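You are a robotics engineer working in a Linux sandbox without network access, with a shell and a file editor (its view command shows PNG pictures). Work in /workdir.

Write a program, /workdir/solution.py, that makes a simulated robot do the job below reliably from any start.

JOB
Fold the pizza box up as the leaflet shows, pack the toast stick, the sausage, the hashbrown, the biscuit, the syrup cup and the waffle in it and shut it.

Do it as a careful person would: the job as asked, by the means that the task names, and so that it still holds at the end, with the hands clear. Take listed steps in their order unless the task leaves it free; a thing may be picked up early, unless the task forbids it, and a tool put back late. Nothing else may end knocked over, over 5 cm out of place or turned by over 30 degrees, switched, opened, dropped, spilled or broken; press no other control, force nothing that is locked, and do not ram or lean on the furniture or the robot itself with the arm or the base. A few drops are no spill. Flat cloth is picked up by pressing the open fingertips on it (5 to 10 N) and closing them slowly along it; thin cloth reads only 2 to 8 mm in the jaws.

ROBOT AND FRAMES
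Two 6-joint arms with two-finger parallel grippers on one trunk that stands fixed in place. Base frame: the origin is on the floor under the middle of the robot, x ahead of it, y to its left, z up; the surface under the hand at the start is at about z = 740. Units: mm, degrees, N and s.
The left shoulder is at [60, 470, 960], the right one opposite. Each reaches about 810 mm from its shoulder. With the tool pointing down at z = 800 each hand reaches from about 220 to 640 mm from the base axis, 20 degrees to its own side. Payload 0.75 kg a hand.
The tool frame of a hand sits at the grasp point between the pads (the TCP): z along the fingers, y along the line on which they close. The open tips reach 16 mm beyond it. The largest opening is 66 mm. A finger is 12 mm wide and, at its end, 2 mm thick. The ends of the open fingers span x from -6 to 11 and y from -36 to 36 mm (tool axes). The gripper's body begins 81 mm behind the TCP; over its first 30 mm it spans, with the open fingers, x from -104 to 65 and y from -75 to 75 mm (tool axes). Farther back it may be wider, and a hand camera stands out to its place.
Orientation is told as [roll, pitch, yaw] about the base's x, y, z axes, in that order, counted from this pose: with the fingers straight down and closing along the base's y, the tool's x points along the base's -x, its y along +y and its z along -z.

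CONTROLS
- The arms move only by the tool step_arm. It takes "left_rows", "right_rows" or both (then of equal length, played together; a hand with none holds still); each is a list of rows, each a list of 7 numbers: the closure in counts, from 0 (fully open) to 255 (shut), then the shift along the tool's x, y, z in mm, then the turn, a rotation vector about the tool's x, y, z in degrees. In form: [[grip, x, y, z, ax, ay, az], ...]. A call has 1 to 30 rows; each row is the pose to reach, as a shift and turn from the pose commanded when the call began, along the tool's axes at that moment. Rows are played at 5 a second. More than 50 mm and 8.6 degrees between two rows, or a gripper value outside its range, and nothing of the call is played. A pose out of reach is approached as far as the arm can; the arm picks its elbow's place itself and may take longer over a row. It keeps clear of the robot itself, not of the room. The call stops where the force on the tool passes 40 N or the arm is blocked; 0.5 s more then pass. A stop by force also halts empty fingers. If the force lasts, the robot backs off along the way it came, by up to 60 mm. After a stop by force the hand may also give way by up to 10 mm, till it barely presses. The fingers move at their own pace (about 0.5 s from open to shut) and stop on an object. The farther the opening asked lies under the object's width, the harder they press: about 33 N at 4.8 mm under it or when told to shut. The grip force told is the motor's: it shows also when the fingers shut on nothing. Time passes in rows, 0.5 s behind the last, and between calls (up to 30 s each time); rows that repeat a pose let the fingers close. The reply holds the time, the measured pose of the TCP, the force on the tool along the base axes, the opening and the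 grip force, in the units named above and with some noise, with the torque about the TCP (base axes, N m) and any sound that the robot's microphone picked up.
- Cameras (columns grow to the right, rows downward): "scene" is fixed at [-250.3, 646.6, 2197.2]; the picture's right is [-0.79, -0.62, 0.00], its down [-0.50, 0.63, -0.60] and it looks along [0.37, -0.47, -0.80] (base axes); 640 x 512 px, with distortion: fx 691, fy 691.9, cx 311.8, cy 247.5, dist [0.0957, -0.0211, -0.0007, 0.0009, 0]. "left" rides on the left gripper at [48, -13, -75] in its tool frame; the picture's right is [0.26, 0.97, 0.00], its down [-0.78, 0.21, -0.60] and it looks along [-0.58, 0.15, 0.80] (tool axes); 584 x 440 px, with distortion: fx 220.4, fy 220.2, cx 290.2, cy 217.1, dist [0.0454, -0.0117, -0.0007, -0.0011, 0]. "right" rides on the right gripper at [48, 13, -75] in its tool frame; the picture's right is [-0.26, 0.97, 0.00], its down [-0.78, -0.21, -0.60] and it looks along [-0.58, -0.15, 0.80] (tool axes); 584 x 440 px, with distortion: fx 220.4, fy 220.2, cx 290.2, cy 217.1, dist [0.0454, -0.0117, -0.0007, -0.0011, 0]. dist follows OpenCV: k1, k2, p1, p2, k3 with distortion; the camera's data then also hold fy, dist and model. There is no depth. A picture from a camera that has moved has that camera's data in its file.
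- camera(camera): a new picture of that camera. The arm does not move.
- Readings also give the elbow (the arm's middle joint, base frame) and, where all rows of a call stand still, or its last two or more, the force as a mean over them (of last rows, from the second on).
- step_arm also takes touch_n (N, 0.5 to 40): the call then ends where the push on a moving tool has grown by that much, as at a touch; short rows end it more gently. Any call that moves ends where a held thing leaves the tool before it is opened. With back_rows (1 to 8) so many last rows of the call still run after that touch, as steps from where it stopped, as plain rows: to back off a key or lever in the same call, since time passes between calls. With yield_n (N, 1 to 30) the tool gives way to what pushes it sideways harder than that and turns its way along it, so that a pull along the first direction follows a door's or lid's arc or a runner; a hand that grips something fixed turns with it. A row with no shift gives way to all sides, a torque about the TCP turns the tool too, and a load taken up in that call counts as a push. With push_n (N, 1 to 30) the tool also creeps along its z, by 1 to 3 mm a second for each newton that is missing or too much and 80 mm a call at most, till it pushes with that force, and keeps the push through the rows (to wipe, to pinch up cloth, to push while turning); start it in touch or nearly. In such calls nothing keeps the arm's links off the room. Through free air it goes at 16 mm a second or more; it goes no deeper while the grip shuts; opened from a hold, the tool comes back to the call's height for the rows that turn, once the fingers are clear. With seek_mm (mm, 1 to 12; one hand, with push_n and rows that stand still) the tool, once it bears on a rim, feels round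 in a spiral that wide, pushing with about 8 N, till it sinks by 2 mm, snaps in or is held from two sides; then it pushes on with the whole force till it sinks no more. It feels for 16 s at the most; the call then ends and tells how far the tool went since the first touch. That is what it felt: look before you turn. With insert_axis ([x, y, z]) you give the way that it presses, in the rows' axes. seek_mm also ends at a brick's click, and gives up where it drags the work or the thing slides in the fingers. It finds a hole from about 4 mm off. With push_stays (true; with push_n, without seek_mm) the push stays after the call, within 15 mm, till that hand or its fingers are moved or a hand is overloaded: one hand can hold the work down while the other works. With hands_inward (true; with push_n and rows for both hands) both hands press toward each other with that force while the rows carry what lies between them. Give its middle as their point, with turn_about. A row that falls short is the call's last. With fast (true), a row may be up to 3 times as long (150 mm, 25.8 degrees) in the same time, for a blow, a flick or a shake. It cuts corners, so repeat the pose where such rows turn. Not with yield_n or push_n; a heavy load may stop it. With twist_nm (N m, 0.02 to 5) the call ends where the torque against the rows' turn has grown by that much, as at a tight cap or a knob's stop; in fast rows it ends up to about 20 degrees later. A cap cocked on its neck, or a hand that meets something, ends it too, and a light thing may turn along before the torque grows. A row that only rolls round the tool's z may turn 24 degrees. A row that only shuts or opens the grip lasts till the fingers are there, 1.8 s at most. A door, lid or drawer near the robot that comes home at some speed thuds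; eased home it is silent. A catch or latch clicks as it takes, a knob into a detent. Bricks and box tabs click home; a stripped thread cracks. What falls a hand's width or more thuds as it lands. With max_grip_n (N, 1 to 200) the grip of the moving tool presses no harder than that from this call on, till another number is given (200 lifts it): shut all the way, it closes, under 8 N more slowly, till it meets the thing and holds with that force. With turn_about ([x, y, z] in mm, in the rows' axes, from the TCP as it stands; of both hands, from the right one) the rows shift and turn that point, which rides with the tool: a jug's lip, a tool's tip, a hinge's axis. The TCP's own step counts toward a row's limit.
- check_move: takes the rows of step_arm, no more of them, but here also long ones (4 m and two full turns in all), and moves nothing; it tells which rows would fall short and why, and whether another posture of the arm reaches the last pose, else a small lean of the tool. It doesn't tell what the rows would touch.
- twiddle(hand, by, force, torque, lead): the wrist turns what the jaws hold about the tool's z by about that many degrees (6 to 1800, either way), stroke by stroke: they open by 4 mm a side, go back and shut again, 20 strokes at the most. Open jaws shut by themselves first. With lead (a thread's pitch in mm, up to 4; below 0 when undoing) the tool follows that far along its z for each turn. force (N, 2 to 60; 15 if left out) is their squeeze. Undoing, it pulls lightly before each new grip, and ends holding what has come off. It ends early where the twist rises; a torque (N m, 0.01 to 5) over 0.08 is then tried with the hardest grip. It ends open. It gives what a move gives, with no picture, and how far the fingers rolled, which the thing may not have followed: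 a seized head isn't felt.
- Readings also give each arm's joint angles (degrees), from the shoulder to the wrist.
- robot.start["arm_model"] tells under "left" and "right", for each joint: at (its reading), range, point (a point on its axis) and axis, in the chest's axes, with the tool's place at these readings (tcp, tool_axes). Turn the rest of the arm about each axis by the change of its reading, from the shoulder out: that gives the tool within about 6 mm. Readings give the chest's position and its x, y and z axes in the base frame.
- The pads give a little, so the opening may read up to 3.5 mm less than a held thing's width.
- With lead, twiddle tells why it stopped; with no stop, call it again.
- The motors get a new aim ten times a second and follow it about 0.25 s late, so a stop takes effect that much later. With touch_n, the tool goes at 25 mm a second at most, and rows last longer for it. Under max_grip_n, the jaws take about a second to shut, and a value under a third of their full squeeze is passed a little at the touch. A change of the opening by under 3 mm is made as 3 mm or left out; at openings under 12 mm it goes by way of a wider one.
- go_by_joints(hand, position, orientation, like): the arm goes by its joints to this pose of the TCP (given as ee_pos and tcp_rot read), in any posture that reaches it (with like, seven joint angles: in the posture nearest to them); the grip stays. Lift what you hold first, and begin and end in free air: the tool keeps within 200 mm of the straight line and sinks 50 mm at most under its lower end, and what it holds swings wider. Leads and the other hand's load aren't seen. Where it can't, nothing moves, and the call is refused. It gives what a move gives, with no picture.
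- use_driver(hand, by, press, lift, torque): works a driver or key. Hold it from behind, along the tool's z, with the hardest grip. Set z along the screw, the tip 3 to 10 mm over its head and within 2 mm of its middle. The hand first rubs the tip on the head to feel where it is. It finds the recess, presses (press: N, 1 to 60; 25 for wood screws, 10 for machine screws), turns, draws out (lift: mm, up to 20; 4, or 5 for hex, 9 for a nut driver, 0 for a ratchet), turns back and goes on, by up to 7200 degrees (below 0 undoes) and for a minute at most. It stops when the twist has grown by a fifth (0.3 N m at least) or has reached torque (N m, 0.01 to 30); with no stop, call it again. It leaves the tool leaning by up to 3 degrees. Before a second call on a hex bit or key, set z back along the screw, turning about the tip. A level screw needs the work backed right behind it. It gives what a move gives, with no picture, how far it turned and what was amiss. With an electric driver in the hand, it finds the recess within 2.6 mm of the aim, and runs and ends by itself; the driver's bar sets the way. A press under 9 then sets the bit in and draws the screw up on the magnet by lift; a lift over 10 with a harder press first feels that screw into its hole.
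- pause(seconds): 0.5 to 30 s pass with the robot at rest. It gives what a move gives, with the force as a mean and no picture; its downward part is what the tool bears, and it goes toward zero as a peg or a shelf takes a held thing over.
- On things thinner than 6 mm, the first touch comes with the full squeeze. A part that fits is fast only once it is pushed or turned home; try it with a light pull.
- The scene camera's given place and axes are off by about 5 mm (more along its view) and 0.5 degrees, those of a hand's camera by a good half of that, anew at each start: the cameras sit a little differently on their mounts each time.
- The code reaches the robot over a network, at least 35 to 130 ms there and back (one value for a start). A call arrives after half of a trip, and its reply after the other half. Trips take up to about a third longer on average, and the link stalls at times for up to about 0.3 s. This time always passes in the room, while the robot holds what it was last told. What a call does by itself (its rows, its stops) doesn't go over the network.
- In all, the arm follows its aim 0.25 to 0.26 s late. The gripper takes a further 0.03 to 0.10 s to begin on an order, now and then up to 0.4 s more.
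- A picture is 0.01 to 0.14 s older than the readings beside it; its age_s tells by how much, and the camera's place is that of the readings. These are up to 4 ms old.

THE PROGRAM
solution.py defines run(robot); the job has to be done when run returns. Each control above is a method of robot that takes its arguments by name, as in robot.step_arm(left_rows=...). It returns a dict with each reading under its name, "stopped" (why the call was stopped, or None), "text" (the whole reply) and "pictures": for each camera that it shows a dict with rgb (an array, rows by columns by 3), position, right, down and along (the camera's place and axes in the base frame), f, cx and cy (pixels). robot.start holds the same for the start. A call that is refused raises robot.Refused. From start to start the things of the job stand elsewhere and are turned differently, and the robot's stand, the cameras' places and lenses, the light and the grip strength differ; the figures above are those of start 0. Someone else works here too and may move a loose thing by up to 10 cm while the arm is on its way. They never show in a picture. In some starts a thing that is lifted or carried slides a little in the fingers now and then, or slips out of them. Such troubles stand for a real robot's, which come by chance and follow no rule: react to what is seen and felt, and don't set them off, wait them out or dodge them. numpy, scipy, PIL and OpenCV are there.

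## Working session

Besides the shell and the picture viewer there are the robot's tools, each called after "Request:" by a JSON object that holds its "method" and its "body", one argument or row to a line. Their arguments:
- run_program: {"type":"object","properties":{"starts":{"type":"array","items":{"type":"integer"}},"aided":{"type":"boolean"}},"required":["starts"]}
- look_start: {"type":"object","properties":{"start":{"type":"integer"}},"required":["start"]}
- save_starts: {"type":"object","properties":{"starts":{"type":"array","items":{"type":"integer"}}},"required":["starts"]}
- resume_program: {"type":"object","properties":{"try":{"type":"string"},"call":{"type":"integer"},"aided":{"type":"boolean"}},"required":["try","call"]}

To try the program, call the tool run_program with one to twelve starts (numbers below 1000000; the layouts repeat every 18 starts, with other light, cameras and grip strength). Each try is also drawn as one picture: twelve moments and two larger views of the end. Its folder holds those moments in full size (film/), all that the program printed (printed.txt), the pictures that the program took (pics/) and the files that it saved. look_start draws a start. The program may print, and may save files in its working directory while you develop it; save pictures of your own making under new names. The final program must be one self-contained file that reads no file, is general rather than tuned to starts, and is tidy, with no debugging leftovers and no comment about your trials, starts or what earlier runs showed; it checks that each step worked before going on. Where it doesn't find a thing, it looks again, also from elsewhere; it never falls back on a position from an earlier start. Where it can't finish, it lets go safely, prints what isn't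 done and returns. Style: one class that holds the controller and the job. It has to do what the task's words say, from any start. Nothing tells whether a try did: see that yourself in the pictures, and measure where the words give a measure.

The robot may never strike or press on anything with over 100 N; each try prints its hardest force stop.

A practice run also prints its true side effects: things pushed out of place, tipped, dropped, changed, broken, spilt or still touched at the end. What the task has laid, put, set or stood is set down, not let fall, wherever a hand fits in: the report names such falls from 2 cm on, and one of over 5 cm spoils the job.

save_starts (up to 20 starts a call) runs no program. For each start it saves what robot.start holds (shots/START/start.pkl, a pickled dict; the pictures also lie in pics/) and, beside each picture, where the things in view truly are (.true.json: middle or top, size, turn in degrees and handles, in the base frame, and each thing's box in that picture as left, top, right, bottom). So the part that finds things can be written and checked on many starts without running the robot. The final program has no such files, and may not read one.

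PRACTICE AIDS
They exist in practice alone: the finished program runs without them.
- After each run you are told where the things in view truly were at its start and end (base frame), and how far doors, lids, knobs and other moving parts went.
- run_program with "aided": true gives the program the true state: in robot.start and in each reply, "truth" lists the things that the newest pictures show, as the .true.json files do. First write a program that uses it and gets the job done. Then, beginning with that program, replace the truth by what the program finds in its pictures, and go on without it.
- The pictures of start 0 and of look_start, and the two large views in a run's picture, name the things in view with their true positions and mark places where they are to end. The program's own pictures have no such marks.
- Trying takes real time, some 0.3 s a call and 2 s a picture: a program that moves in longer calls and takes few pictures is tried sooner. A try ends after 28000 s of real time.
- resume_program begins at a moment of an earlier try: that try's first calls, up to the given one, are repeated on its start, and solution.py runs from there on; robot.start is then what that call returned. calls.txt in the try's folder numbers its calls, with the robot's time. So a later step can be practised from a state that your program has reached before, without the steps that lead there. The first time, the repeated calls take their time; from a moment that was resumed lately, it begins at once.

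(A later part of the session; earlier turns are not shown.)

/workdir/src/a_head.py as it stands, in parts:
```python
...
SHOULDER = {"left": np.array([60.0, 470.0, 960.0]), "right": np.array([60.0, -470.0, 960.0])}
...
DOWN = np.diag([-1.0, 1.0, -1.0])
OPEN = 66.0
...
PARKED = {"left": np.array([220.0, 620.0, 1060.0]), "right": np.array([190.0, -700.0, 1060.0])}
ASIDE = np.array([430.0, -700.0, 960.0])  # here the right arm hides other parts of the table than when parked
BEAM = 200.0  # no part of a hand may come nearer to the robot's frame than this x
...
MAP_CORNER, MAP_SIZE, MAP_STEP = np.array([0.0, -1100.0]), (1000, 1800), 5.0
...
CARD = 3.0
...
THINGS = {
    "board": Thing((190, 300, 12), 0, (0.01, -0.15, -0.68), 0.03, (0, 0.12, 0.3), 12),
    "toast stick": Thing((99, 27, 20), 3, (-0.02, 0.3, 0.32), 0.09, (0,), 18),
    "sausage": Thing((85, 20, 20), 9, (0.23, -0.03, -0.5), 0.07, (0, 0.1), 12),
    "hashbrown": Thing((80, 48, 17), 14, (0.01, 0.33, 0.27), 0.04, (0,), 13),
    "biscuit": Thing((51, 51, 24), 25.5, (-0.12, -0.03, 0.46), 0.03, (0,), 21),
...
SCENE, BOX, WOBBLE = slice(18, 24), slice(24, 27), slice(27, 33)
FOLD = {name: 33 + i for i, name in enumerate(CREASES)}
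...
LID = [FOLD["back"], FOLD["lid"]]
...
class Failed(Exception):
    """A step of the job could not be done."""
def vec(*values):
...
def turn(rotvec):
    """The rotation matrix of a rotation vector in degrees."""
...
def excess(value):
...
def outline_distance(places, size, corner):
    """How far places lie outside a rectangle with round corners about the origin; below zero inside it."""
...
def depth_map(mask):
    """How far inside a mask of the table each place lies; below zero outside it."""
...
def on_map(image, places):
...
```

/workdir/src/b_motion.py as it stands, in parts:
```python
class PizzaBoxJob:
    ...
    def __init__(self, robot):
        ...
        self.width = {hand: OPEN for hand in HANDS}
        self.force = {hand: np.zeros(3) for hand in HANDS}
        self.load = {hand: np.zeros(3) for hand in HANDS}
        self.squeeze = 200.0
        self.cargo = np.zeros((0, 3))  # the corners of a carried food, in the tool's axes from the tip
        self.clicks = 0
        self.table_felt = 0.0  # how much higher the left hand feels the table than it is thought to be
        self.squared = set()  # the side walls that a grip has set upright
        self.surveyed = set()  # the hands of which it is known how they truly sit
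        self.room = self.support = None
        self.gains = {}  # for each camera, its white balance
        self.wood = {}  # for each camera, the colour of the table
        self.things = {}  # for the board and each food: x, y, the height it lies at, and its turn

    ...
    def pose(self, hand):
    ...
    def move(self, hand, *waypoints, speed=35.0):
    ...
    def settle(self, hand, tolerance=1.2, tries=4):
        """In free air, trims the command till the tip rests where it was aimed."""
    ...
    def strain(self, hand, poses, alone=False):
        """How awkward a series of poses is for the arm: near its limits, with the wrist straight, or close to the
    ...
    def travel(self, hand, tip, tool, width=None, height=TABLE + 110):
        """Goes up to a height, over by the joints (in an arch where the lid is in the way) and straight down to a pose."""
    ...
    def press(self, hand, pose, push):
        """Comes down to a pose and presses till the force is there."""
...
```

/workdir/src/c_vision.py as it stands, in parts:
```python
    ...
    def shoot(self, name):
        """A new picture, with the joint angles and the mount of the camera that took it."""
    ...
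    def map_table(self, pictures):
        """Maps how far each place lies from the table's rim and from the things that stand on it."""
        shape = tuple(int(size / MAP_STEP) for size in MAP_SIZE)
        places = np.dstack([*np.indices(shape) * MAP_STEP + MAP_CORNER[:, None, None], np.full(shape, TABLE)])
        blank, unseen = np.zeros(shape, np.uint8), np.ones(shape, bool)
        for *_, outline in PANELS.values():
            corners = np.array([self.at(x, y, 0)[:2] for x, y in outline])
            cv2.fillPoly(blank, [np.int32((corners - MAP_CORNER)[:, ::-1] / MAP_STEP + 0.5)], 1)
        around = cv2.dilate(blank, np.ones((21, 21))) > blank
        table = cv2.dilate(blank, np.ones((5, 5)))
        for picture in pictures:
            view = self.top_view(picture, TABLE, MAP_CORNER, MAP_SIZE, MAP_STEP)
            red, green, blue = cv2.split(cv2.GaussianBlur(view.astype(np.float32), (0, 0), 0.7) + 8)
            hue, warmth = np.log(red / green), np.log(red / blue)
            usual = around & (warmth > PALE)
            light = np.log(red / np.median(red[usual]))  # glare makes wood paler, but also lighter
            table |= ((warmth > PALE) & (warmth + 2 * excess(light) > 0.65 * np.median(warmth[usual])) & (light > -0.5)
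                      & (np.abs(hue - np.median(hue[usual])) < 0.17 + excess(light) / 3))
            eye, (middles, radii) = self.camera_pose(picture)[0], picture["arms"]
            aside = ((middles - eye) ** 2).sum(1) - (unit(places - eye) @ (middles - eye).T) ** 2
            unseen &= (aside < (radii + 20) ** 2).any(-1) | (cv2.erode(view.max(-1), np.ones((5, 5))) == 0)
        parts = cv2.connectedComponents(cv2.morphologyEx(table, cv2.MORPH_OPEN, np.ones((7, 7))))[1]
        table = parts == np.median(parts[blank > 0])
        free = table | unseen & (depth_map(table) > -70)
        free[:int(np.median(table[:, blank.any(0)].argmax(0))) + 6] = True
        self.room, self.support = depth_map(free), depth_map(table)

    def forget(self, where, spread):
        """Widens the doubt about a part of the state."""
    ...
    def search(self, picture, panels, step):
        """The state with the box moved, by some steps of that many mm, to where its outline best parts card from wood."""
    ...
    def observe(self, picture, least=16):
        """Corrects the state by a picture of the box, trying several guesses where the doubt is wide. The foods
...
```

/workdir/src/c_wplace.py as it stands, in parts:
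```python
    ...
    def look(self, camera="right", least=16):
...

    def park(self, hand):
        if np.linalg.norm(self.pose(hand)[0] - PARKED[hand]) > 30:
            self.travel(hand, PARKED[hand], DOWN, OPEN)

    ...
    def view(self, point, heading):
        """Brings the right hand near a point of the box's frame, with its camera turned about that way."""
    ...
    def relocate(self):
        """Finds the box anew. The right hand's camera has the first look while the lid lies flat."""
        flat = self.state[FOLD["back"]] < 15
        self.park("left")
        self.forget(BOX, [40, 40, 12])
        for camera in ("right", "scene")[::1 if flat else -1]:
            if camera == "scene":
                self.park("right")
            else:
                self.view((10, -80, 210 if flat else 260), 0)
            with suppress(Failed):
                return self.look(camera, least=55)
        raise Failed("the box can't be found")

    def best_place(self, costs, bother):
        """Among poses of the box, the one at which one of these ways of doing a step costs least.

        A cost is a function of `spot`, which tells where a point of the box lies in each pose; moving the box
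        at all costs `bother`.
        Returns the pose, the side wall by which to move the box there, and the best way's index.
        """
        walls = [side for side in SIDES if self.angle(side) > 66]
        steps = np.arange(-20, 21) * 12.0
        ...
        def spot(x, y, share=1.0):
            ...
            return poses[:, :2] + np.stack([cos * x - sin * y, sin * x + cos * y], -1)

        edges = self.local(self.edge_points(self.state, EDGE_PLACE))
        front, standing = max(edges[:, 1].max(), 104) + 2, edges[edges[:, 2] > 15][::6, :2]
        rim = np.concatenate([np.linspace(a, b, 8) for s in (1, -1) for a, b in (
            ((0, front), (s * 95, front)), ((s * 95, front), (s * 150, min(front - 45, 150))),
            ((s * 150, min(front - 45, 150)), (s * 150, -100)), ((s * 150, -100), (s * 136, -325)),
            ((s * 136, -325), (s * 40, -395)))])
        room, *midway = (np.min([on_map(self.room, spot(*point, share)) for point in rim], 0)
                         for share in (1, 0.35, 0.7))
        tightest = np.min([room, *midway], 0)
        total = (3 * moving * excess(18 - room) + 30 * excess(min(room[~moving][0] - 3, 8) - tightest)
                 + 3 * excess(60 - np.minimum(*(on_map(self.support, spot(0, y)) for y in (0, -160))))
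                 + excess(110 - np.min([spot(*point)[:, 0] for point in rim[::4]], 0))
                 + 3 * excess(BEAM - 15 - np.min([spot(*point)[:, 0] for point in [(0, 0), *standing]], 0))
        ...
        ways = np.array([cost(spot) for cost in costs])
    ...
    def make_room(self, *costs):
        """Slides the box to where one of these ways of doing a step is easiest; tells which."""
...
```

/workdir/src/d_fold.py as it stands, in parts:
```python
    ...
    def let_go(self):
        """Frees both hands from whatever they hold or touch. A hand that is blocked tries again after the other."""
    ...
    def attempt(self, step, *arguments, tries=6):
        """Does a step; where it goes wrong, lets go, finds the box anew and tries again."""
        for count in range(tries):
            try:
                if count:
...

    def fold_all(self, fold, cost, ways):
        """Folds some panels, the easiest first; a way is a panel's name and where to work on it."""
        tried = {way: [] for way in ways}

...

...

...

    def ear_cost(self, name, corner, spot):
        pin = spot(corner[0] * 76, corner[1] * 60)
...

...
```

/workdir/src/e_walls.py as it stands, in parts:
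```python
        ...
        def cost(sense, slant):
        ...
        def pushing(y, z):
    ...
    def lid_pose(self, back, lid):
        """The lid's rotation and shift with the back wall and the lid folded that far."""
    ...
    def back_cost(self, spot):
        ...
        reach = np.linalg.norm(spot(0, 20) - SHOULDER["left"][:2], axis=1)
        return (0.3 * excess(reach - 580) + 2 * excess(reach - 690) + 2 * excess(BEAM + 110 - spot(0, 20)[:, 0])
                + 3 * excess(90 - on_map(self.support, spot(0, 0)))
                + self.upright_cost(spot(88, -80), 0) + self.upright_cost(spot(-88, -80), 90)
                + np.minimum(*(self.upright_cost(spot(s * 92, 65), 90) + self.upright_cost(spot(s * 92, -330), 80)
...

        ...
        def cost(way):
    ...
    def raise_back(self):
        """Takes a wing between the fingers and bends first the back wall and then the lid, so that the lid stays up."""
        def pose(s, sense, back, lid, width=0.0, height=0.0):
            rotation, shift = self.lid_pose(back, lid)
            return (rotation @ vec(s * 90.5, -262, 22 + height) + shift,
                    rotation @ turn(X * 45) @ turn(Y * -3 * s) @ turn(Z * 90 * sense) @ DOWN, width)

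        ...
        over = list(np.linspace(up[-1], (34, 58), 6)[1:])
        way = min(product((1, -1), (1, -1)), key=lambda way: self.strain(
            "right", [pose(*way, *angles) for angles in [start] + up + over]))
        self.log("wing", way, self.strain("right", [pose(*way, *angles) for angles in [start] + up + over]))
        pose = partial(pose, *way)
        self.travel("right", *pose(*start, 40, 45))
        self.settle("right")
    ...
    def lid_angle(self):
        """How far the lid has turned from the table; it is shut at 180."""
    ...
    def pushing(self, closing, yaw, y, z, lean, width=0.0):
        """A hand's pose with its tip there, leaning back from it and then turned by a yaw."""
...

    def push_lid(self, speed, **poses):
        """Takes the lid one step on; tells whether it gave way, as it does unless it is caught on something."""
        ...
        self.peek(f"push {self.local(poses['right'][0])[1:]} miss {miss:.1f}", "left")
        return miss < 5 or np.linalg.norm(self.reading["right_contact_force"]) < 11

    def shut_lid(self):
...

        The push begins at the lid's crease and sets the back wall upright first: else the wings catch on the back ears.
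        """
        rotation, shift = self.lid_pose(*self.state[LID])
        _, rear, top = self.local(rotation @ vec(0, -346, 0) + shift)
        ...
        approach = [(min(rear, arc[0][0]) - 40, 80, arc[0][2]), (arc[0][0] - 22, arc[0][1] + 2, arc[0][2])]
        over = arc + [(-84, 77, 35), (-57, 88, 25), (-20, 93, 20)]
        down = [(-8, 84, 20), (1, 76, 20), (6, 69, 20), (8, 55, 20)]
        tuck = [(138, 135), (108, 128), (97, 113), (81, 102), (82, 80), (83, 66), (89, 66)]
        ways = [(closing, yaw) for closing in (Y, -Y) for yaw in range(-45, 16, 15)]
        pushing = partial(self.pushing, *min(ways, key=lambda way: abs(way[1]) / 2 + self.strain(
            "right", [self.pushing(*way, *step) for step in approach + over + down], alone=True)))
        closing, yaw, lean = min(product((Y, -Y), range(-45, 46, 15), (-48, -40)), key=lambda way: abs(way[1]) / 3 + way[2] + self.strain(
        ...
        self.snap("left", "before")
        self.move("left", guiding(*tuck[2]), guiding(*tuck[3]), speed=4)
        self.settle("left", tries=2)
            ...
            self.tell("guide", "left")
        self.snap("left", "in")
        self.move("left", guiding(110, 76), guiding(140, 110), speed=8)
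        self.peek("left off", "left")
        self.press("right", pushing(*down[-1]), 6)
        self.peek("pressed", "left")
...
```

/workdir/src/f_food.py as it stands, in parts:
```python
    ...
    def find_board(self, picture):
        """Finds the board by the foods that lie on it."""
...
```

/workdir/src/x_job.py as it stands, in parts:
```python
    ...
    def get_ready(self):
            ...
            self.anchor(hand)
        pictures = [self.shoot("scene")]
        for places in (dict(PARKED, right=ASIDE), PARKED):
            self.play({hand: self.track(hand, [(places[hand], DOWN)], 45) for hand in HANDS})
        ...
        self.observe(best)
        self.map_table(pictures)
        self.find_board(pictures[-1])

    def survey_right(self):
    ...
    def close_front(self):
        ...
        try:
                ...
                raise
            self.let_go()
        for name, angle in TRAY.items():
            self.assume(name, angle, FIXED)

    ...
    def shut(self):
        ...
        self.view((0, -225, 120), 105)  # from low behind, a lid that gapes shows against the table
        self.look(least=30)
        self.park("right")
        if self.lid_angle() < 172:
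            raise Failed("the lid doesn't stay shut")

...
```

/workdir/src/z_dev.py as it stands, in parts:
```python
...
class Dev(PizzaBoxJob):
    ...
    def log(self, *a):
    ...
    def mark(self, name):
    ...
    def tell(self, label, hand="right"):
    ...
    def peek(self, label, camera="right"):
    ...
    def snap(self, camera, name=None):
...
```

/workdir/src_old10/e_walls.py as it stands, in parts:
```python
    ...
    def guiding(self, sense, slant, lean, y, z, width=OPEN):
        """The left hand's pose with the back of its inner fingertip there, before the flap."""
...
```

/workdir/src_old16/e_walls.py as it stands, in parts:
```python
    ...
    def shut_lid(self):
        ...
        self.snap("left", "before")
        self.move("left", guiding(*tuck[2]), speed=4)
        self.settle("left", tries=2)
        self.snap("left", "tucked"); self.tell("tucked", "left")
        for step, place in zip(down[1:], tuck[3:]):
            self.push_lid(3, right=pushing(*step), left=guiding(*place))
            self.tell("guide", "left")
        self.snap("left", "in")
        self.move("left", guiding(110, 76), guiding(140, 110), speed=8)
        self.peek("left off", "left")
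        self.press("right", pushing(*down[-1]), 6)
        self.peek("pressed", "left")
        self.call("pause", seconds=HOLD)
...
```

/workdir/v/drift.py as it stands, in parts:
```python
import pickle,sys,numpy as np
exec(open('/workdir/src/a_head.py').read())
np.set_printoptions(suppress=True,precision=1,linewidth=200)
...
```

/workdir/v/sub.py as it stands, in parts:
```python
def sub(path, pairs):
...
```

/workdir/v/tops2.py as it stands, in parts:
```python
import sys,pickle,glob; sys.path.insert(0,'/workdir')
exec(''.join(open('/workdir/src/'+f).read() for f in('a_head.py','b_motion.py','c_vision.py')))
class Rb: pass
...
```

```bash
cd /workdir; cat src/f_food.py
```

```text
    # ------------------------------------------------------------------ finding the foods

    def solids(self, panels=CREASES, foods=()):
        """These panels and foods as slabs: axes, middles, sizes and corner radii."""
        poses, slabs = panel_poses(self.state), []
        for name in panels:
            low, high = np.min(PANELS[name][3], 0), np.max(PANELS[name][3], 0)
            rotation, shift = poses[name]
            slabs.append((rotation, rotation @ vec(*(low + high) / 2, CARD / 2) + shift, vec(*high - low, CARD), 0))
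        for name in foods:
            pose, (size, corner, *_) = self.things[name], THINGS[name]
            slabs.append((turn(Z * pose[3]), pose[:3] + Z * size[2] / 2, size, corner))
        return [np.array(part, float) for part in zip(*slabs)]

    def ground(self, place):
        """The height of what lies under a place: the box's floor, the board or the table."""
        if np.abs(self.local(vec(*place[:2], 0))[:2]).max() < 98:
            return TABLE + CARD
        board, size = self.things["board"], THINGS["board"].size
        return TABLE + size[2] * (outline_distance((vec(*place[:2], 0) - board[:3]) @ turn(Z * board[3]), size, 0) < 0)

    @staticmethod
    def colours(rgb, blur):
        """A picture's redness, yellowness and brightness."""
        red, green, blue = cv2.split(np.log(cv2.GaussianBlur(rgb.astype(np.float32), (0, 0), blur) + 8))
        return np.stack([red - green, green - blue, green], -1)

    def match(self, name, picture, near, span):
        """The best match, within a span of a place, of a thing that lies at that place's height: score and pose.

        It goes by the thing's colour and grain, by the edge of its top and by the waffle's pockets.
        """
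        (size, corner, tint, grain, glares, brim), wood = THINGS[name], self.wood[picture["name"]]
        scale = 5.0 if name == "board" else 2.5 if span > 30 else 1.25
        half = int(np.hypot(*size[:2]) / 2 / scale) + 5
        origin = near[:2] - span - half * scale
        view = self.top_view(picture, near[2] + brim, origin, [2 * (span + half * scale)] * 2, scale)
        sharp = self.colours(view, 1.2 / scale)
        colours = np.minimum(self.colours(view, 1.6 / scale) - wood, VIVID)

        def likeness(colour, spread):
            return np.exp(-0.5 * (((colours - np.minimum(colour, VIVID)) / spread) ** 2).sum(-1))

        alike = (np.max([likeness(glazed(tint, wood, glare), (0.075, 0.2, 0.45)) for glare in glares], 0)
                 * (1 - likeness(0, (0.06, 0.09, 0.3))))
        relief = (sharp - self.colours(view, 4 / scale))[..., 2]
        rough = cv2.GaussianBlur(np.abs(relief), (0, 0), 6 / scale)[half:-half, half:-half]
        unlike = 0.25 * excess(np.abs(np.log((rough + 0.01) / (grain + 0.01))) - 0.45) * (name != "board")
        features = np.float32(np.dstack([alike, *edge_ways(sharp / EDGE_STEP / scale), np.tanh(relief / 0.15)]))
        grid = np.stack(np.meshgrid(*[np.arange(-half, half + 1) * scale] * 2, indexing="ij"), -1)
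        best = (-np.inf,)
        for yaw in np.arange(0, symmetry(name), 3 if symmetry(name) > 15 else 15):
            places = grid @ turn(Z * yaw)[:2, :2]
            distance = outline_distance(places, size, corner)
            inside = np.clip(0.5 - distance / scale, 0, 1) * (distance > -28)
            rim, line = (distance > 1) & (distance < 5 + 2 * scale), np.exp(-(distance / scale) ** 2)
            pockets = np.cos(2 * np.pi / POCKET * places).sum(-1) * (distance < -2.5) * (name == "waffle")
            model = np.dstack([inside / inside.sum() - rim / rim.sum(), *0.5 * edge_ways(9 * distance[..., None]) * line / line.sum(),
                               0.6 * pockets / inside.sum()])
            score = cv2.matchTemplate(features, np.float32(model), cv2.TM_CCORR) - unlike
            row, column = np.unravel_index(score.argmax(), score.shape)
            best = max(best, (score.max(), yaw, row, column))
        score, yaw, row, column = best
        return score, vec(*origin + (vec(row, column) + half) * scale, near[2], yaw)

    def sight(self, name, picture, near, span):
        """Looks for a food in a picture, about a place; notes where it lies and tells whether it was seen."""
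        score, pose = self.match(name, picture, vec(*near[:2], self.ground(near)), span)
        score, pose = self.match(name, picture, vec(*pose[:2], self.ground(pose)), 25)
        self.spotted(name, picture, score, pose)
        seen = score > max(0.48, *(self.match(other, picture, pose, 25)[0] for other in PACKING if other != name))
        if seen:
            self.things[name] = pose
        return seen

    def find_board(self, picture):
        """Finds the board by the foods that lie on it."""
        above = vec(470, 60, TABLE + THINGS["board"].size[2])
        middle = np.median([self.match(name, picture, above, 450)[1] for name in PACKING], 0)
        self.things["board"] = self.match("board", picture, vec(*middle[:2], TABLE), 100)[1]

    def sight_closely(self, hand, name, near):
        """Looks for a food under a hand. Glare may hide it, so the hand also looks from a little aside."""
        tip, tool = forward(hand, self.aim[hand])
        inward = unit((SHOULDER[hand] - tip) * [1, 1, 0])
        for aside in (0 * Z, 45 * inward + 10 * Z, 25 * inward + 45 * np.cross(Z, inward) + 25 * Z):
            if aside.any():
                self.move(hand, (tip + aside, tool))
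            if self.sight(name, self.shoot(hand), near, 125):
                return
        if not self.sight(name, self.shoot("scene"), near, 125):
            raise Failed(f"the {name} isn't where it was")

    def sight_tray(self, picture):
        """Finds the box as this picture's camera sees it."""
        self.forget(BOX, [6, 6, 2])
        self.observe(picture, least=30)

    def sight_laid(self, hand, names):
        """Looks from a hand over the box for the box and these foods in it; what doesn't show stays as it was known."""
        picture = self.shoot(hand)
        with suppress(Failed):
            self.sight_tray(picture)
        for name in names:
            self.sight(name, picture, self.at(0, 0, 0), 90)

    def survey_foods(self, names):
        """Finds the board and these foods anywhere within reach: with the scene camera, else with the left hand's."""
        for hand in HANDS:
            self.park(hand)
        picture, middle = self.shoot("scene"), vec(470, 60, TABLE)
        try:
            self.sight_tray(picture)
        except Failed:
            self.relocate()
            self.park("right")
        score, board = self.match("board", picture, self.things["board"], 110)
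        if score > 0.5:
            self.things["board"] = board
        missing = [name for name in names if not self.sight(name, picture, middle, 450)]
        tray, board = self.at(0, 0, 0), self.things["board"][:3]
        for place in (tray, (tray + board) / 2, board):
            if missing:
                self.overlook(place)
                picture = self.shoot("left")
                missing = [name for name in missing if not self.sight(name, picture, place, 190)]
        if missing:
            raise Failed(f"the {missing[0]} can't be found")

    def overlook(self, place):
        """Brings the left hand's camera over a place, or as near to it as it gets."""
        radial = (place - SHOULDER["left"]) * [1, 1, 0]
        tip = SHOULDER["left"] + unit(radial) * np.clip(np.linalg.norm(radial) + 15, 330, 625)
        heading = np.degrees(np.arctan2(radial[1], radial[0]))
        self.travel("left", vec(max(tip[0], BEAM + 90), tip[1], TABLE + 150),
                    turn(Z * heading) @ turn(Y * -16) @ DOWN, OPEN)

    # ------------------------------------------------------------------ packing

    @staticmethod
    def holding(name, pose, grip, height=0.0):
        """The hand's pose when it holds a food: turned about it, leaning along it and rolled across it."""
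        (yaw, lean, roll), (_, width, thickness) = grip, THINGS[name].size
        tool = turn(Z * (pose[3] + yaw)) @ turn(X * roll) @ turn(Y * lean) @ DOWN
        lowest = 4 + abs(lean) / 14 + abs(tool[2, 1]) * width / 2
        return pose[:3] + Z * (thickness / 2 + height) + tool[:, 2] * (thickness / 2 - lowest) / -tool[2, 2], tool

    def grips(self, hand, name, pose, spare):
        """For each lean, a hand's cheapest grip on a food at a pose, with its cost. The jaws are that much
        wider than the food."""
        solids = self.solids(foods=[other for other in PACKING if other != name])
        width = THINGS[name].size[1]
        rolls = np.array([0, 1, -1] if symmetry(name) > 15 else [0]) * min(350 / width, 13)

        def cost(grip):
            tip, tool = self.holding(name, pose, grip)
            strain = self.strain(hand, [(tip, tool), (vec(*tip[:2], CARRY + 4), tool)], alone=True)
            if strain == np.inf:
                return strain
            gap = clearance(*arm_balls(hand, inverse(hand, tip, tool), min(width + spare, OPEN)), solids)
            return strain / 2 + abs(grip[1]) / 4 + 35 * bool(grip[2]) + 6 * excess(2 - gap) + 15 * excess(-3 - gap)

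        return {lean: min((cost(grip), grip) for grip in product(range(0, 360, symmetry(name)), [lean], rolls))
                for lean in (0, 12, -12, 22, -22, 32, -32, 40)}

    @staticmethod
    def core(name, pose):
        """Balls that fill a food at a pose: their middles and their radius."""
        length, width, height = THINGS[name].size
        return pose[:3] + Z * height / 2 + np.outer([-1, 0, 1], turn(Z * pose[3])[:, 0] * (length - width) / 2), width / 2

    def stopovers(self, name):
        """Free poses between the arms, where one can set a food down for the other."""
        length, width, _ = THINGS[name].size
        solids = self.solids(foods=[other for other in PACKING if other != name])
        places = sorted(product(range(280, 600, 30), range(-240, 241, 30)),
                        key=lambda place: max(np.hypot(*(place - SHOULDER[hand][:2])) for hand in HANDS))
        found = []
        for place, yaw in product(places, range(0, symmetry(name), 45)):
            pose, axes = vec(*place, self.ground(place), yaw), turn(Z * yaw)
            corners = [pose[:3] + axes @ vec(a * (length / 2 + 4), b * (width / 2 + 14), 0) for a, b in product((1, -1), (1, -1))]
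            firm = pose[2] > TABLE or min(on_map(self.room, np.array(corners)).min(), on_map(self.support, np.array(corners)).min() - 25) > 0
            if firm and all(self.ground(corner) == pose[2] for corner in corners) and clearance(*self.core(name, pose), solids) > 14:
                found.append(pose)
                if len(found) == 30:
                    break
        return found

    def slot(self, name):
        return vec(*self.at(*PACKING[name], CARD), self.state[BOX][2] + 90)

    def in_the_way(self, name, others):
        """Those of the other foods that lie in a food's place."""
        return {other for other in others
                if other != name and clearance(*self.core(name, self.slot(name)), self.solids((), [other])) < 1}

    def plan_transfer(self, name, waiting):
        """The cheapest way of bringing a food to its place, or to a stopover from which it can be brought there.
        There is none while another waiting food lies in that place."""
        def grips(pose, spare):
            return {hand: self.grips(hand, name, pose, spare) for hand in HANDS}

        def best(takes, puts, goal):
            return min((Transfer(cost + puts[hand][lean][0], name, hand, grip, puts[hand][lean][1], goal)
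                        for hand in HANDS for lean, (cost, grip) in takes[hand].items()), key=lambda plan: plan.cost)

        if self.in_the_way(name, waiting):
            return Transfer(np.inf, name, *[None] * 4)
        takes, puts = grips(self.things[name], 16), grips(self.slot(name), 7)
        plans = [best(takes, puts, self.slot(name))]
        if plans[0].cost > 40 + sum(min(cost for hand in HANDS for cost, _ in ways[hand].values()) for ways in (takes, puts)):
            for pose in self.stopovers(name):
                there = grips(pose, 16)
                first = best(takes, there, pose)
                plans.append(first._replace(cost=first.cost + 40 + best(there, puts, pose).cost))
        return min(plans, key=lambda plan: plan.cost)

    def next_transfer(self, names):
        """The plan for the first of these foods that is easy to pack, else for the easiest."""
        plans = []
        for name in names:
            plans.append(self.plan_transfer(name, names))
            if plans[-1].cost < 190:
                break
        plan = min(plans, key=lambda plan: plan.cost)
        if plan.cost == np.inf:
            raise Failed(f"the {plan.name} is out of reach")
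        return plan

    def pick_up(self, plan):
        """Takes a food, unless the hand's camera shows that it doesn't lie where the plan has it; tells which."""
        name, hand = plan.name, plan.hand
        expected, width = self.things[name], THINGS[name].size[1]
        tip, tool = self.holding(name, expected, plan.take)
        self.travel(hand, vec(*tip[:2], CARRY + 4), tool, OPEN, height=CARRY + 4)
        self.sight_closely(hand, name, expected)
        pose = self.things[name]
        pose[3] = expected[3] + wrap(pose[3] - expected[3], symmetry(name)) * (symmetry(name) > 15)
        holding = partial(self.holding, name, pose, plan.take)
        if np.linalg.norm(pose[:3] - expected[:3]) > 28 or abs(pose[3] - expected[3]) > 14 or not self.reaches(hand, *holding(), 1):
            return False
        self.move(hand, (*holding(45), min(width + 18, OPEN)), holding(26), speed=12)
        self.settle(hand)
        self.move(hand, holding(), speed=7)
        self.settle(hand, tries=2)
        self.squeeze = 4.0
        self.grip(hand, 0, rows=6)
        self.tell("gripped " + name, hand)
        if not 0.7 * width < self.opening(hand) < width + 6:
            raise Failed(f"the {name} isn't between the fingers")
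        tip, tool = holding()
        corners = np.array(list(product((-0.5, 0.5), (-0.5, 0.5), (0, 1)))) * THINGS[name].size
        self.cargo = (pose[:3] + corners @ turn(Z * pose[3]).T - tip) @ tool
        return True

    def carry(self, hand, pose, name, grip):
        """Brings the food that a hand holds over a pose, sets it down there and rises."""
        holding = partial(self.holding, name, pose, grip)
        tip, tool = holding()
        self.travel(hand, vec(*tip[:2], CARRY), tool, height=CARRY)
        self.move(hand, holding(55), holding(30), speed=12)
        self.settle(hand)
        self.move(hand, holding(1.5), speed=6)
        self.settle(hand, tries=2)
        self.tell("lowered " + name, hand)
        self.cargo, self.things[name] = self.cargo[:0], pose
        self.grip(hand, min(max(self.opening(hand), THINGS[name].size[1]) + 7, OPEN), rows=3)
        self.move(hand, holding(26), speed=7)
        self.move(hand, holding(55), (*holding(CARRY - pose[2]), OPEN), speed=15)

    def transfer(self, plan, laid):
        """Carries a food to its place in the box or to a stopover, and sees where it has come to lie; tells
        whether it was set down. A food already laid that turns out to be in that place must be laid anew first.
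        On trouble, a food that is still held goes back to where it came from."""
        _, name, hand, take, put, goal = plan
        self.park(HANDS[hand == "left"])
        if np.array_equal(goal, self.slot(name)):
            tip, tool = self.holding(name, goal, put)
            self.travel(hand, vec(*tip[:2], CARRY + 25), tool, OPEN, height=CARRY + 25)
            self.sight_laid(hand, laid)
            goal = self.slot(name)
            if self.in_the_way(name, laid):
                laid -= self.in_the_way(name, laid)
                return False
        if not self.pick_up(plan):
            return False
        origin = self.things[name]
        try:
            self.move(hand, self.holding(name, origin, take, 20), speed=7)
            self.carry(hand, goal, name, put)
        except Failed:
            if len(self.cargo) and self.holds(hand):
                self.carry(hand, origin, name, take)
            raise
        finally:
            self.cargo = self.cargo[:0]
        self.sight_closely(hand, name, goal)
        return True

    def packed(self, name, tolerance):
        """Whether a food lies that near to its place, and clear of where the wings and the flap go."""
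        pose, (size, corner, *_) = self.things[name], THINGS[name]
        axes = turn(Z * (pose[3] - self.state[BOX][2]))[:2, :2]
        extent = np.abs(axes) @ (vec(*size[:2]) / 2 - corner) + corner
        return (np.linalg.norm(pose[:2] - self.slot(name)[:2]) < tolerance
                and np.all(np.abs(self.local(pose[:3])[:2] + [0, 8]) + extent < [84, 94]))

    def pack(self):
        """Packs the foods one by one. Before each, the box and the waiting foods are looked for anew."""
        tries, laid = dict.fromkeys(PACKING, 0), set()

        def waiting():
            return [name for name in PACKING if name not in laid or not self.packed(name, 10 if tries[name] < 4 else 25)]

        def pack_next():
            self.survey_foods(waiting())
            if waiting():
                plan = self.next_transfer(waiting())
                self.log("plan", round(plan.cost), plan.name, plan.hand, vec(*plan.take), vec(*plan.put), self.local(plan.goal[:3]))
                tries[plan.name] += 1
                laid.discard(plan.name)
                if self.transfer(plan, laid):
                    laid.add(plan.name)
            if not waiting():
                self.park("right")
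                self.overlook(self.at(0, 0, 0))
                self.sight_laid("left", PACKING)

        while waiting():
            if max(tries[name] for name in waiting()) > 6:
                raise Failed(f"the {max(waiting(), key=tries.get)} isn't packed")
            self.attempt(pack_next, tries=4)
```

```bash
cd /workdir; python3 - <<'E'
import glob,re,numpy as np
for d in sorted(glob.glob('runs/079_start*')+glob.glob('runs/081_start*')):
    o=[]
    for l in open(d+'/log.txt'):
        if 'RETRY shut' in l: break
        m=re.search(r'push \[([^\]]*)\] miss ([\d.]+).* F \[([^\]]*)\]',l)
        if m: o.append(f"{float(m.group(2)):.0f}/{np.linalg.norm([float(x) for x in m.group(3).split()]):.0f}")
    if o: print(d[-3:],*o[3:])
t=[float(x) for d in glob.glob('runs/081_start*') for x in re.findall(r'\] table (-?[\d.]+)',open(d+'/log.txt').read())]
print(np.mean(t),np.std(t),np.min(t),np.max(t))
E
```

```text
235 4/1 3/1 5/1 3/1 4/4 3/1 2/3 4/5 5/6
236 5/2 6/1 6/2 4/2 4/2 4/2 1/2 2/3 2/2
247 3/2 2/1 3/1 3/2 3/2 2/1 2/1 7/16 5/2 1/1
248 2/1 3/1 3/1 1/2 4/2 3/1 1/1 1/2 2/1
259 3/2 3/1 4/1 4/2 4/1 5/1 1/2 2/4 3/4
264 4/2 4/2 3/1 3/1 2/1 3/1 1/0 8/14 8/13 6/2 2/1
274 3/1 4/1 3/1 4/1 4/1 4/2 2/2 4/3 4/2
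275 3/1 3/1 4/1 3/1 3/2 2/1 2/2 10/14 10/12 7/2 2/1
276 3/2 4/2 3/2 4/1 5/1 5/3 3/2 8/13 6/3 2/3
280 2/2 3/2 3/3 2/2 2/1 2/3 2/3 4/4 5/6
281 3/2 4/1 3/2 2/2 4/3 3/2 2/0 8/15 8/16 8/16 9/16
282 4/2 3/2 4/2 3/1 2/1 2/1 3/2 5/4 5/3
283 4/2 4/2 6/2 4/1 4/2 4/2 2/1 7/17 7/15 8/15 5/3 1/2
285 4/2 3/2 3/2 3/2 3/2 3/2 2/1 12/22 13/21 4/3 2/2
287 3/1 3/3 4/2 2/2 3/2 3/1 2/4 8/8 16/15 10/2
0.389090909090909 0.9606111174706778 -4.24 2.13
```

```bash
cd /workdir; cat > /tmp/ed2.py <<'E'
exec(open('/workdir/v/sub.py').read())
sub('e_walls.py',[
('''        return (0.3 * excess(reach - 580) + 2 * excess(reach - 690) + 2 * excess(BEAM + 110 - spot(0, 20)[:, 0])
''','''        return (0.3 * excess(reach - 580) + 2 * excess(reach - 690) + 2 * excess(BEAM + 110 - spot(0, 20)[:, 0])
                + 1.5 * excess(np.linalg.norm(spot(-150, 150) - SHOULDER["right"][:2], axis=1) - 570)
'''),
('''        def pose(s, sense, back, lid, width=0.0, height=0.0):
            rotation, shift = self.lid_pose(back, lid)
            return (rotation @ vec(s * 90.5, -262, 22 + height) + shift,''','''        def pose(s, sense, along, back, lid, width=0.0, height=0.0):
            rotation, shift = self.lid_pose(back, lid)
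            return (rotation @ vec(s * 90.5, along, 22 + height) + shift,'''),
(('''        way = min(product((1, -1), (1, -1)), key=lambda way: self.strain(
            "right", [pose(*way, *angles) for angles in [start]''','''        pose = partial(pose, *way)
        self.travel("right", *pose(*start, 40, 45))'''),
'''        cost, way = min((self.strain("right", [pose(*way, *angles) for angles in [start] + up + over]) + way[2] / 3, way)
                        for way in product((1, -1), (1, -1), (-262, -230)))
        self.log("wing", way, cost - way[2] / 3)
        if cost == np.inf:
            raise Failed("the right hand can't reach the wings")
'''),
('''    def push_lid(self, speed, **poses):''','''    @staticmethod
    def straddling(rear, along, slope):
        """The y, z, lean and opening of a hand that has one fingertip at a place behind the upright back wall
        and the other that far along the lid, which has that slope."""
        front = vec(-101.5, 57.2) + turn(Z * slope)[:2, :2] @ (along, CARD / 2)
        run, rise = front - rear
        return *(front + rear) / 2, np.degrees(np.arctan2(rise, run)), np.hypot(run, rise)

    def push_lid(self, speed, **poses):'''),
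('''        return miss < 5 or np.linalg.norm(self.reading["right_contact_force"]) < 11''','''        return miss < 4.5 or np.linalg.norm(self.reading["right_contact_force"]) < 10'''),
('''        The push begins at the lid's crease and sets the back wall upright first: else the wings catch on the back ears.
''','''        The push begins at the lid's crease and sets the back wall upright first: else the wings catch on the back ears.
        Then one finger stays behind the back wall, since the box would slide away from the push on the flap.
'''),
(('''        over = arc + [(-84, 77, 35)''','''        ways = [(closing, yaw)'''),
'''        over = arc + [self.straddling(*step) for step in (
            ((-112, 52), 35, 42), ((-107, 47), 52, 32), ((-104, 47), 57, 22))]
        down = [self.straddling((-104, 47), 57, slope) for slope in (15, 9, 4)]
        home = [self.straddling((-109, 66), 57, 4), (6, 69, 20), (8, 55, 20)]
        tuck = [(138, 142), (105, 138), (94, 120), (83, 102), (83, 80), (84, 66), (89, 66)]
'''),
('''for yaw in range(-45, 16, 15)]''','''for yaw in range(-30, 16, 15)]'''),
('''            "right", [self.pushing(*way, *step) for step in approach + over + down], alone=True)))''','''            "right", [self.pushing(*way, *step) for step in approach + over + home], alone=True)))'''),
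(('''        self.move("left", guiding(*tuck[2]), guiding(*tuck[3]), speed=4)''','''        self.snap("left", "in")'''),
'''        self.move("left", guiding(*tuck[2]), speed=4)
        for depth in (0, 6, 12):
            guides = [guiding(y - depth, z) for y, z in tuck[3:]]
            self.push_lid(4, right=pushing(*over[-1]), left=guides[0])
            self.settle("left", tries=2)
            self.snap("scene", "tucked"); self.tell("tucked", "left")
            if all(self.push_lid(3, right=pushing(*step), left=guide) for step, guide in zip(down, guides[1:])):
                break
        else:
            raise Failed("the flap is caught on the front wall")
'''),
('''        self.press("right", pushing(*down[-1]), 6)''','''        self.move("right", pushing(*home[0]), pushing(*home[1]), speed=6)
        self.peek("slid", "left")
        self.press("right", pushing(*home[2]), 6)'''),
])
sub('x_job.py',[
('''        self.look(least=30)
        self.park("right")
        if self.lid_angle() < 172:''','''        self.look(least=40)
        self.park("right")
        if self.lid_angle() < 172 or self.covariance[np.ix_(LID, LID)].sum() > 4 ** 2:'''),
('''        pictures = [self.shoot("scene")]
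        for places in (dict(PARKED, right=ASIDE), PARKED):''','''        pictures = [self.shoot("scene")]
        for places in (dict(PARKED, right=ASIDE[0]), PARKED):'''),
('''        self.map_table(pictures)
        self.find_board(pictures[-1])''','''        self.find_board(pictures[-1])
        self.map_table(pictures)'''),
])
sub('a_head.py',[('''ASIDE = np.array([430.0, -700.0, 960.0])  # here the right arm hides other parts of the table than when parked''',
'''ASIDE = np.array([[430.0, -700.0, 960.0], [300.0, -300.0, 1090.0]])  # there the right arm hides other things than when parked''')])
sub('c_wplace.py',[
(('''        """Finds the box anew.''','''    def best_place'''),'''        """Finds the box anew. The right hand's camera has the first look while the lid lies flat; for the scene
        camera, the right arm goes out of the way. Where no picture shows much of the box, less will do."""
        flat, pictures = self.state[FOLD["back"]] < 15, []
        self.park("left")
        self.forget(BOX, [40, 40, 12])
        for place in [None] * int(flat) + [PARKED["right"], *ASIDE] + [None] * int(not flat):
            if place is None:
                self.view((10, -80, 210 if flat else 260), 0)
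            else:
                self.park("right", place)
            pictures.append(self.shoot("right" if place is None else "scene"))
            with suppress(Failed):
                return self.observe(pictures[-1], 55)
        for picture in pictures:
            with suppress(Failed):
                return self.observe(picture, 36)
        raise Failed("the box can't be found")

'''),
('''    def park(self, hand):
        if np.linalg.norm(self.pose(hand)[0] - PARKED[hand]) > 30:
            self.travel(hand, PARKED[hand], DOWN, OPEN)''','''    def park(self, hand, place=None):
        place = PARKED[hand] if place is None else place
        if np.linalg.norm(self.pose(hand)[0] - place) > 30:
            self.travel(hand, place, DOWN, OPEN)'''),
(('''        room, *midway = (np.min(''','''                 + 3 * excess(60 - np.minimum'''),'''        gaps = np.array([[on_map(self.room, spot(*point, share)) for point in rim] for share in (0.25, 0.5, 0.75, 1)])
        room, least = gaps[-1].min(0), np.minimum(gaps[-1][:, ~moving] - 3, 12)
        total = (3 * moving * excess(18 - room) + 30 * excess(least - gaps).max((0, 1))
                 + sum(10 * (np.linalg.norm(spot(0, 0) - place, axis=1) < 25) for place in self.failed_at)
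'''),
])
sub('c_vision.py',[
('''        self.room, self.support = depth_map(free), depth_map(table)''','''        _, things, sizes, _ = cv2.connectedComponentsWithStats(np.uint8(~free))
        free |= sizes[things, cv2.CC_STAT_AREA] * MAP_STEP ** 2 < 60 ** 2  # specks of glare
        board = self.things["board"]
        free &= outline_distance((places - board[:3]) @ turn(Z * board[3]), THINGS["board"].size, 0) > 0
        self.room, self.support = depth_map(free), depth_map(table)''')])
sub('d_fold.py',[
('''        """Does a step; where it goes wrong, lets go, finds the box anew and tries again."""
        for count in range(tries):''','''        """Does a step; where it goes wrong, lets go, finds the box anew and tries again."""
        self.failed_at = []
        for count in range(tries):'''),
('''                self.let_go()
                if count == tries - 1:''','''                self.let_go()
                self.failed_at.append(self.state[BOX][:2].copy())
                if count == tries - 1:'''),
(('''        tried = {way: [] for way in ways}''','''    def ear_cost'''),'''        tries = dict.fromkeys(ways, 0)

        def price(way, spot):
            return cost(*way, spot) + 12 * tries[way]

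        def fold_easiest():
            way = list(tries)[self.make_room(*[partial(price, way) for way in tries])]
            tries[way] += 1
            fold(*way)
            return way[0]

        while tries:
            done = self.attempt(fold_easiest)
            tries = {way: count for way, count in tries.items() if way[0] != done}
            self.mark(done.replace(" ", "_"))

'''),
])
sub('b_motion.py',[('''        self.surveyed = set()''','''        self.failed_at = []  # the box's places at which the step in hand has gone wrong
        self.surveyed = set()''')])
E
python3 /tmp/ed2.py; grep -n "^LID\b\|^LID =" src/a_head.py; grep -n "def on_map" -A8 src/a_head.py; cat mock.sh; grep -n "mark" -A14 src/z_dev.py | sed -n 1,40p
```

```text
125:LID = [FOLD["back"], FOLD["lid"]]
296:def on_map(image, places):
297-    return sample(image, ((places[..., :2] - MAP_CORNER) / MAP_STEP)[..., ::-1])
298-
299-
300-def family(name):
301-    """A panel and all that hang on it."""
302-    return [name] + [other for child in CREASES if PANELS[child][0] == name for other in family(child)]
303-
304-
#!/bin/bash
# mock.sh [x]
cd /workdir; export OMP_NUM_THREADS=1 OPENBLAS_NUM_THREADS=1
(timeout 560 python3 v/mockall.py "${A:-[0,1,2,3,4,5,6,7,8]}" $1 > /tmp/m1.txt 2>&1 &  timeout 560 python3 v/mockall.py "${B:-[9,10,11,12,13,14,15,16,17]}" $1 > /tmp/m2.txt 2>&1; wait)
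cat /tmp/m1.txt /tmp/m2.txt | grep -vE 'The box is folded|^$|^ ' | awk '!s[$0]++' | cut -c1-170
32:            marks = [pickle.load(open(path, "rb")) for path in resume]
33:            self.__dict__.update(min(marks, key=lambda m: abs(m["reading"]["time_s"] - robot.start.get("time_s", 0))
34-                                     + np.abs(vec(*m["reading"]["right_ee_pos"]) - robot.start.get("right_ee_pos", 0)).sum()))
35-            self.reading = robot.start if "left_ee_pos" in robot.start else self.reading
36-        self.robot = robot
37-        self.take_truth(robot.start)
38-        self.logfile = open("log.txt", "w", buffering=1)
39-
40-    def take_truth(self, reply):
41-        for t in reply.get("truth", []):
42-            self.truth[t["name"]] = dict(t, call=self.calls)
43-
44-    def log(self, *a):
45-        print(f"[{self.calls} {self.reading['time_s']:.0f}s]", *a, file=self.logfile)
46-
47-    def call(self, control, **arguments):
--
69:    def mark(self, name):
70-        d = {k: v for k, v in self.__dict__.items() if k not in ("robot", "logfile", "datafile", "send", "hook", "last_picture", "outside_")}
71:        pickle.dump(d, open(f"mark_{name}.pkl", "wb"))
72-        self.log("MARK", name, "call", self.calls)
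73-
74-    def hook(self, *a):
75-        pass
76-
77-    def angles(self):
78-        return {NAMES[n]: t["now"] for n, t in self.truth.items() if n in NAMES and t["call"] == self.calls}
79-
80-    def true_box(self):
81-        t = self.truth["pizza box"]
82-        return vec(*t["centre"][:2], wrap(t["yaw"] - 180))
83-
84-    def tell(self, label, hand="right"):
85-        p, r = self.pose(hand)
--
147:    job.mark("end")
148-
149-
150-def slow(j, every=1):
151-    """dev: log every few rows"""
```

```bash
cd /workdir; cat v/mockall.py | head -70; cp /tmp/m1.txt /tmp/m1_old.txt; cp /tmp/m2.txt /tmp/m2_old.txt; time ./mock.sh x
```

```text
"""Dry run of the whole job on the saved layouts. usage: mockall.py '[layouts]'"""
import sys,os,types,pickle,random,io,contextlib
os.makedirs('/tmp/mock',exist_ok=True)
src=open('/workdir/v/mock.py').read()
exec(open('/workdir/v/g5.py').read().split("if __name__")[0]); layout_=layout
LAY={k:layout(k) for k in eval(sys.argv[1])}
os.chdir('/tmp/mock')
exec(open('/workdir/solution.py').read())
exec(src[src.index('class Mock'):src.index('m=pickle.load')])
class M(Mock):
    def survey_right(self): pass
    def mark(self,n): self.log('MARK',n); self.notes.append((n,self.state[BOX].copy()))
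    def sight(self,*a): return True
    def pack(self): pickle.dump(self.state,open(f'state{k}.pkl','wb')) if len(sys.argv)>2 else super().pack()
    def shift(self,*a): self.shifts+=1; super().shift(*a)
    def match(self,name,*a): return 0.5,self.things[name].copy()
    def log(self,*a):
        super().log(*a)
        if a[0] in('front','pin tray','wing','shut','RETRY','plan'): self.out.append(a)
for k,l in LAY.items():
    random.seed(k)
    st=pickle.load(open(f'/workdir/shots/{k}/start.pkl','rb'))
    j=M(types.SimpleNamespace(start=st,Refused=KeyboardInterrupt)); j.logfile=open(f'log{k}.txt','w',buffering=1); j.notes=[]; j.out=[]; j.shifts=0
    j.state,j.room,j.support,j.things=l.state,l.room,l.support,l.things; j.truth={}
    for h in HANDS: j.anchor(h)
    j.play({h:j.track(h,[(PARKED[h],DOWN)],45) for h in HANDS})
    try: j.run()
    except Exception: print(traceback.format_exc()[-300:])
    def d(n,y):
        b=dict(j.notes).get(n)
        return '-' if b is None else f"{b.astype(int)} {np.linalg.norm(b[:2]+turn(Z*b[2])[:2,1]*y-SHOULDER['left'][:2]):.0f}"
    print(k,'t',int(j.reading['time_s']),'shifts',j.shifts,'front',d('ready',101),'back',d('stage7',101),
          *[f"{a[0]}:{' '.join(str(round(x)) if isinstance(x,float) and x<1e9 else str(x) for x in a[1:])}" for a in j.out if a[0] in ('front','RETRY')][:3],'|',*[f"{a[2][:2]}{a[3][0].upper()}{a[1]}" for a in j.out if a[0]=='plan'],flush=True)
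0 t 1151 shifts 5 front [ 305 -277   -2] 694 back [ 358 -215   15] 648 front:1 0 15 |
1 t 1283 shifts 8 front [357 -85   2] 541 back [387 -32   2] 515 front:1 0 1 |
2 t 1222 shifts 6 front [ 341 -199   -9] 642 back [ 394 -148    2] 614 front:1 0 7 |
3 t 1202 shifts 9 front [ 309 -190   -6] 617 back [ 404 -104    5] 580 front:1 0 1 |
4 t 1215 shifts 9 front [ 340 -237    0] 668 back [ 398 -119    5] 589 front:1 0 9 |
5 t 1266 shifts 8 front [ 336 -207    3] 637 back [ 391 -117    3] 586 front:1 0 2 |
6 t 1209 shifts 8 front [ 301 -228   -3] 647 back [ 400 -108    8] 578 front:1 0 5 |
7 t 1250 shifts 8 front [ 305 -214    0] 634 back [394 -76  11] 547 front:1 0 2 |
8 t 1199 shifts 8 front [ 301 -309   -3] 722 back [ 374 -236    3] 680 front:1 16 58 |
9 t 1187 shifts 6 front [ 340 -248   -6] 684 back [ 369 -161    5] 610 front:1 4 14 |
10 t 1202 shifts 9 front [ 312 -184   -6] 613 back [ 388 -136    6] 597 front:1 0 1 |
11 t 1270 shifts 9 front [ 359 -235   -2] 677 back [ 397 -137    2] 606 front:1 4 12 |
12 t 1262 shifts 7 front [ 341 -206   -2] 643 back [ 370 -159   27] 600 front:1 0 5 |
13 t 1311 shifts 9 front [ 360 -253    6] 687 back [ 377 -165    0] 622 front:1 0 11 |
14 t 1260 shifts 8 front [ 342 -238    0] 670 back [ 374 -167   24] 610 front:1 0 9 |
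15 t 1182 shifts 7 front [ 289 -282   -2] 693 back [ 329 -255   33] 676 front:1 0 19 |
16 t 1194 shifts 7 front [ 308 -162   -2] 589 back [388 -82   2] 555 front:1 0 1 |
17 t 1228 shifts 12 front [ 422 -128    6] 610 back [ 435 -136   11] 620 front:1 0 1 |
real	2m33.033s
user	5m0.198s
sys	0m0.284s
```

```bash
cd /workdir; cat mk.sh; cat exp/full.py; grep -n "map_table\|find_board\|pickle" v/g5.py; ./mk.sh full.py >/dev/null; time ./mock.sh x
```

```text
#!/bin/bash
# usage: mk.sh experiment.py [resume mark files...]
cd /workdir
e=$1; shift
R="["; for m in "$@"; do R="$R'/workdir/$m',"; done; R="$R]"
{ cat src/[a-x]_*.py; echo; echo "RESUME = $R"; cat src/z_dev.py; echo; cat exp/common.py; echo; cat exp/$e; } > solution.py
python3 -m py_compile solution.py
for m in "$@"; do python3 -c "
import pickle;print('$m: resume at call',pickle.load(open('$m','rb'))['calls'])"; done
date
def experiment(j):
    j.run()
6:    st=pickle.load(open(f'/workdir/shots/{k}/start.pkl','rb')); j=job_of(st); t={}
16:        p=pickle.load(open(sorted(glob.glob(fs[0]+'/shot*.pkl'))[0],'rb'))[0]; p['arms']=[np.zeros((1,3)),np.zeros(1)]; j.map_table([p])
18:        j.map_table([p]); edge=int(np.median([np.argmax(j.support[:,i]>0) for i in range(130,170)]))
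0 t 1156 shifts 5 front [ 305 -277   -2] 694 back [ 358 -215   15] 648 front:1 0 15 |
1 t 1287 shifts 8 front [357 -85   2] 541 back [387 -68   2] 544 front:1 0 1 |
2 t 1227 shifts 6 front [ 341 -199   -9] 642 back [ 394 -148    2] 614 front:1 0 7 |
3 t 1207 shifts 9 front [ 309 -190   -6] 617 back [ 404 -104    5] 580 front:1 0 1 |
4 t 1220 shifts 9 front [ 340 -237    0] 668 back [ 398 -119    5] 589 front:1 0 9 |
5 t 1272 shifts 8 front [ 336 -207    2] 637 back [ 391 -117    2] 586 front:1 0 2 |
6 t 1213 shifts 8 front [ 301 -228   -2] 647 back [ 400 -108    9] 578 front:1 0 5 |
7 t 1255 shifts 8 front [ 305 -214    0] 634 back [394 -76  11] 547 front:1 0 2 |
8 t 1205 shifts 8 front [ 301 -309   -3] 722 back [ 374 -236    3] 680 front:1 16 58 |
9 t 1192 shifts 6 front [ 340 -248   -6] 684 back [ 369 -161    5] 610 front:1 4 14 |
10 t 1207 shifts 9 front [ 312 -184   -6] 613 back [ 388 -136    6] 597 front:1 0 1 |
11 t 1275 shifts 9 front [ 359 -235   -2] 677 back [ 397 -137    2] 606 front:1 4 12 |
12 t 1268 shifts 7 front [ 341 -206   -2] 643 back [ 370 -159   27] 600 front:1 0 5 |
13 t 1316 shifts 9 front [ 360 -253    6] 687 back [ 377 -165    0] 622 front:1 0 11 |
14 t 1265 shifts 8 front [ 342 -238    0] 670 back [ 374 -167   24] 610 front:1 0 9 |
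15 t 1222 shifts 9 front [ 298 -305   -2] 718 back [ 326 -242   33] 663 front:1 12 47 RETRY:fold_back the left hand can't reach [ 385. -216.  757.] |
16 t 1198 shifts 7 front [ 308 -162   -2] 589 back [388 -82   3] 555 front:1 0 1 |
17 t 1234 shifts 12 front [ 422 -128    6] 610 back [ 435 -136   11] 620 front:1 0 1 |
real	3m10.345s
user	6m5.611s
sys	0m6.671s
```

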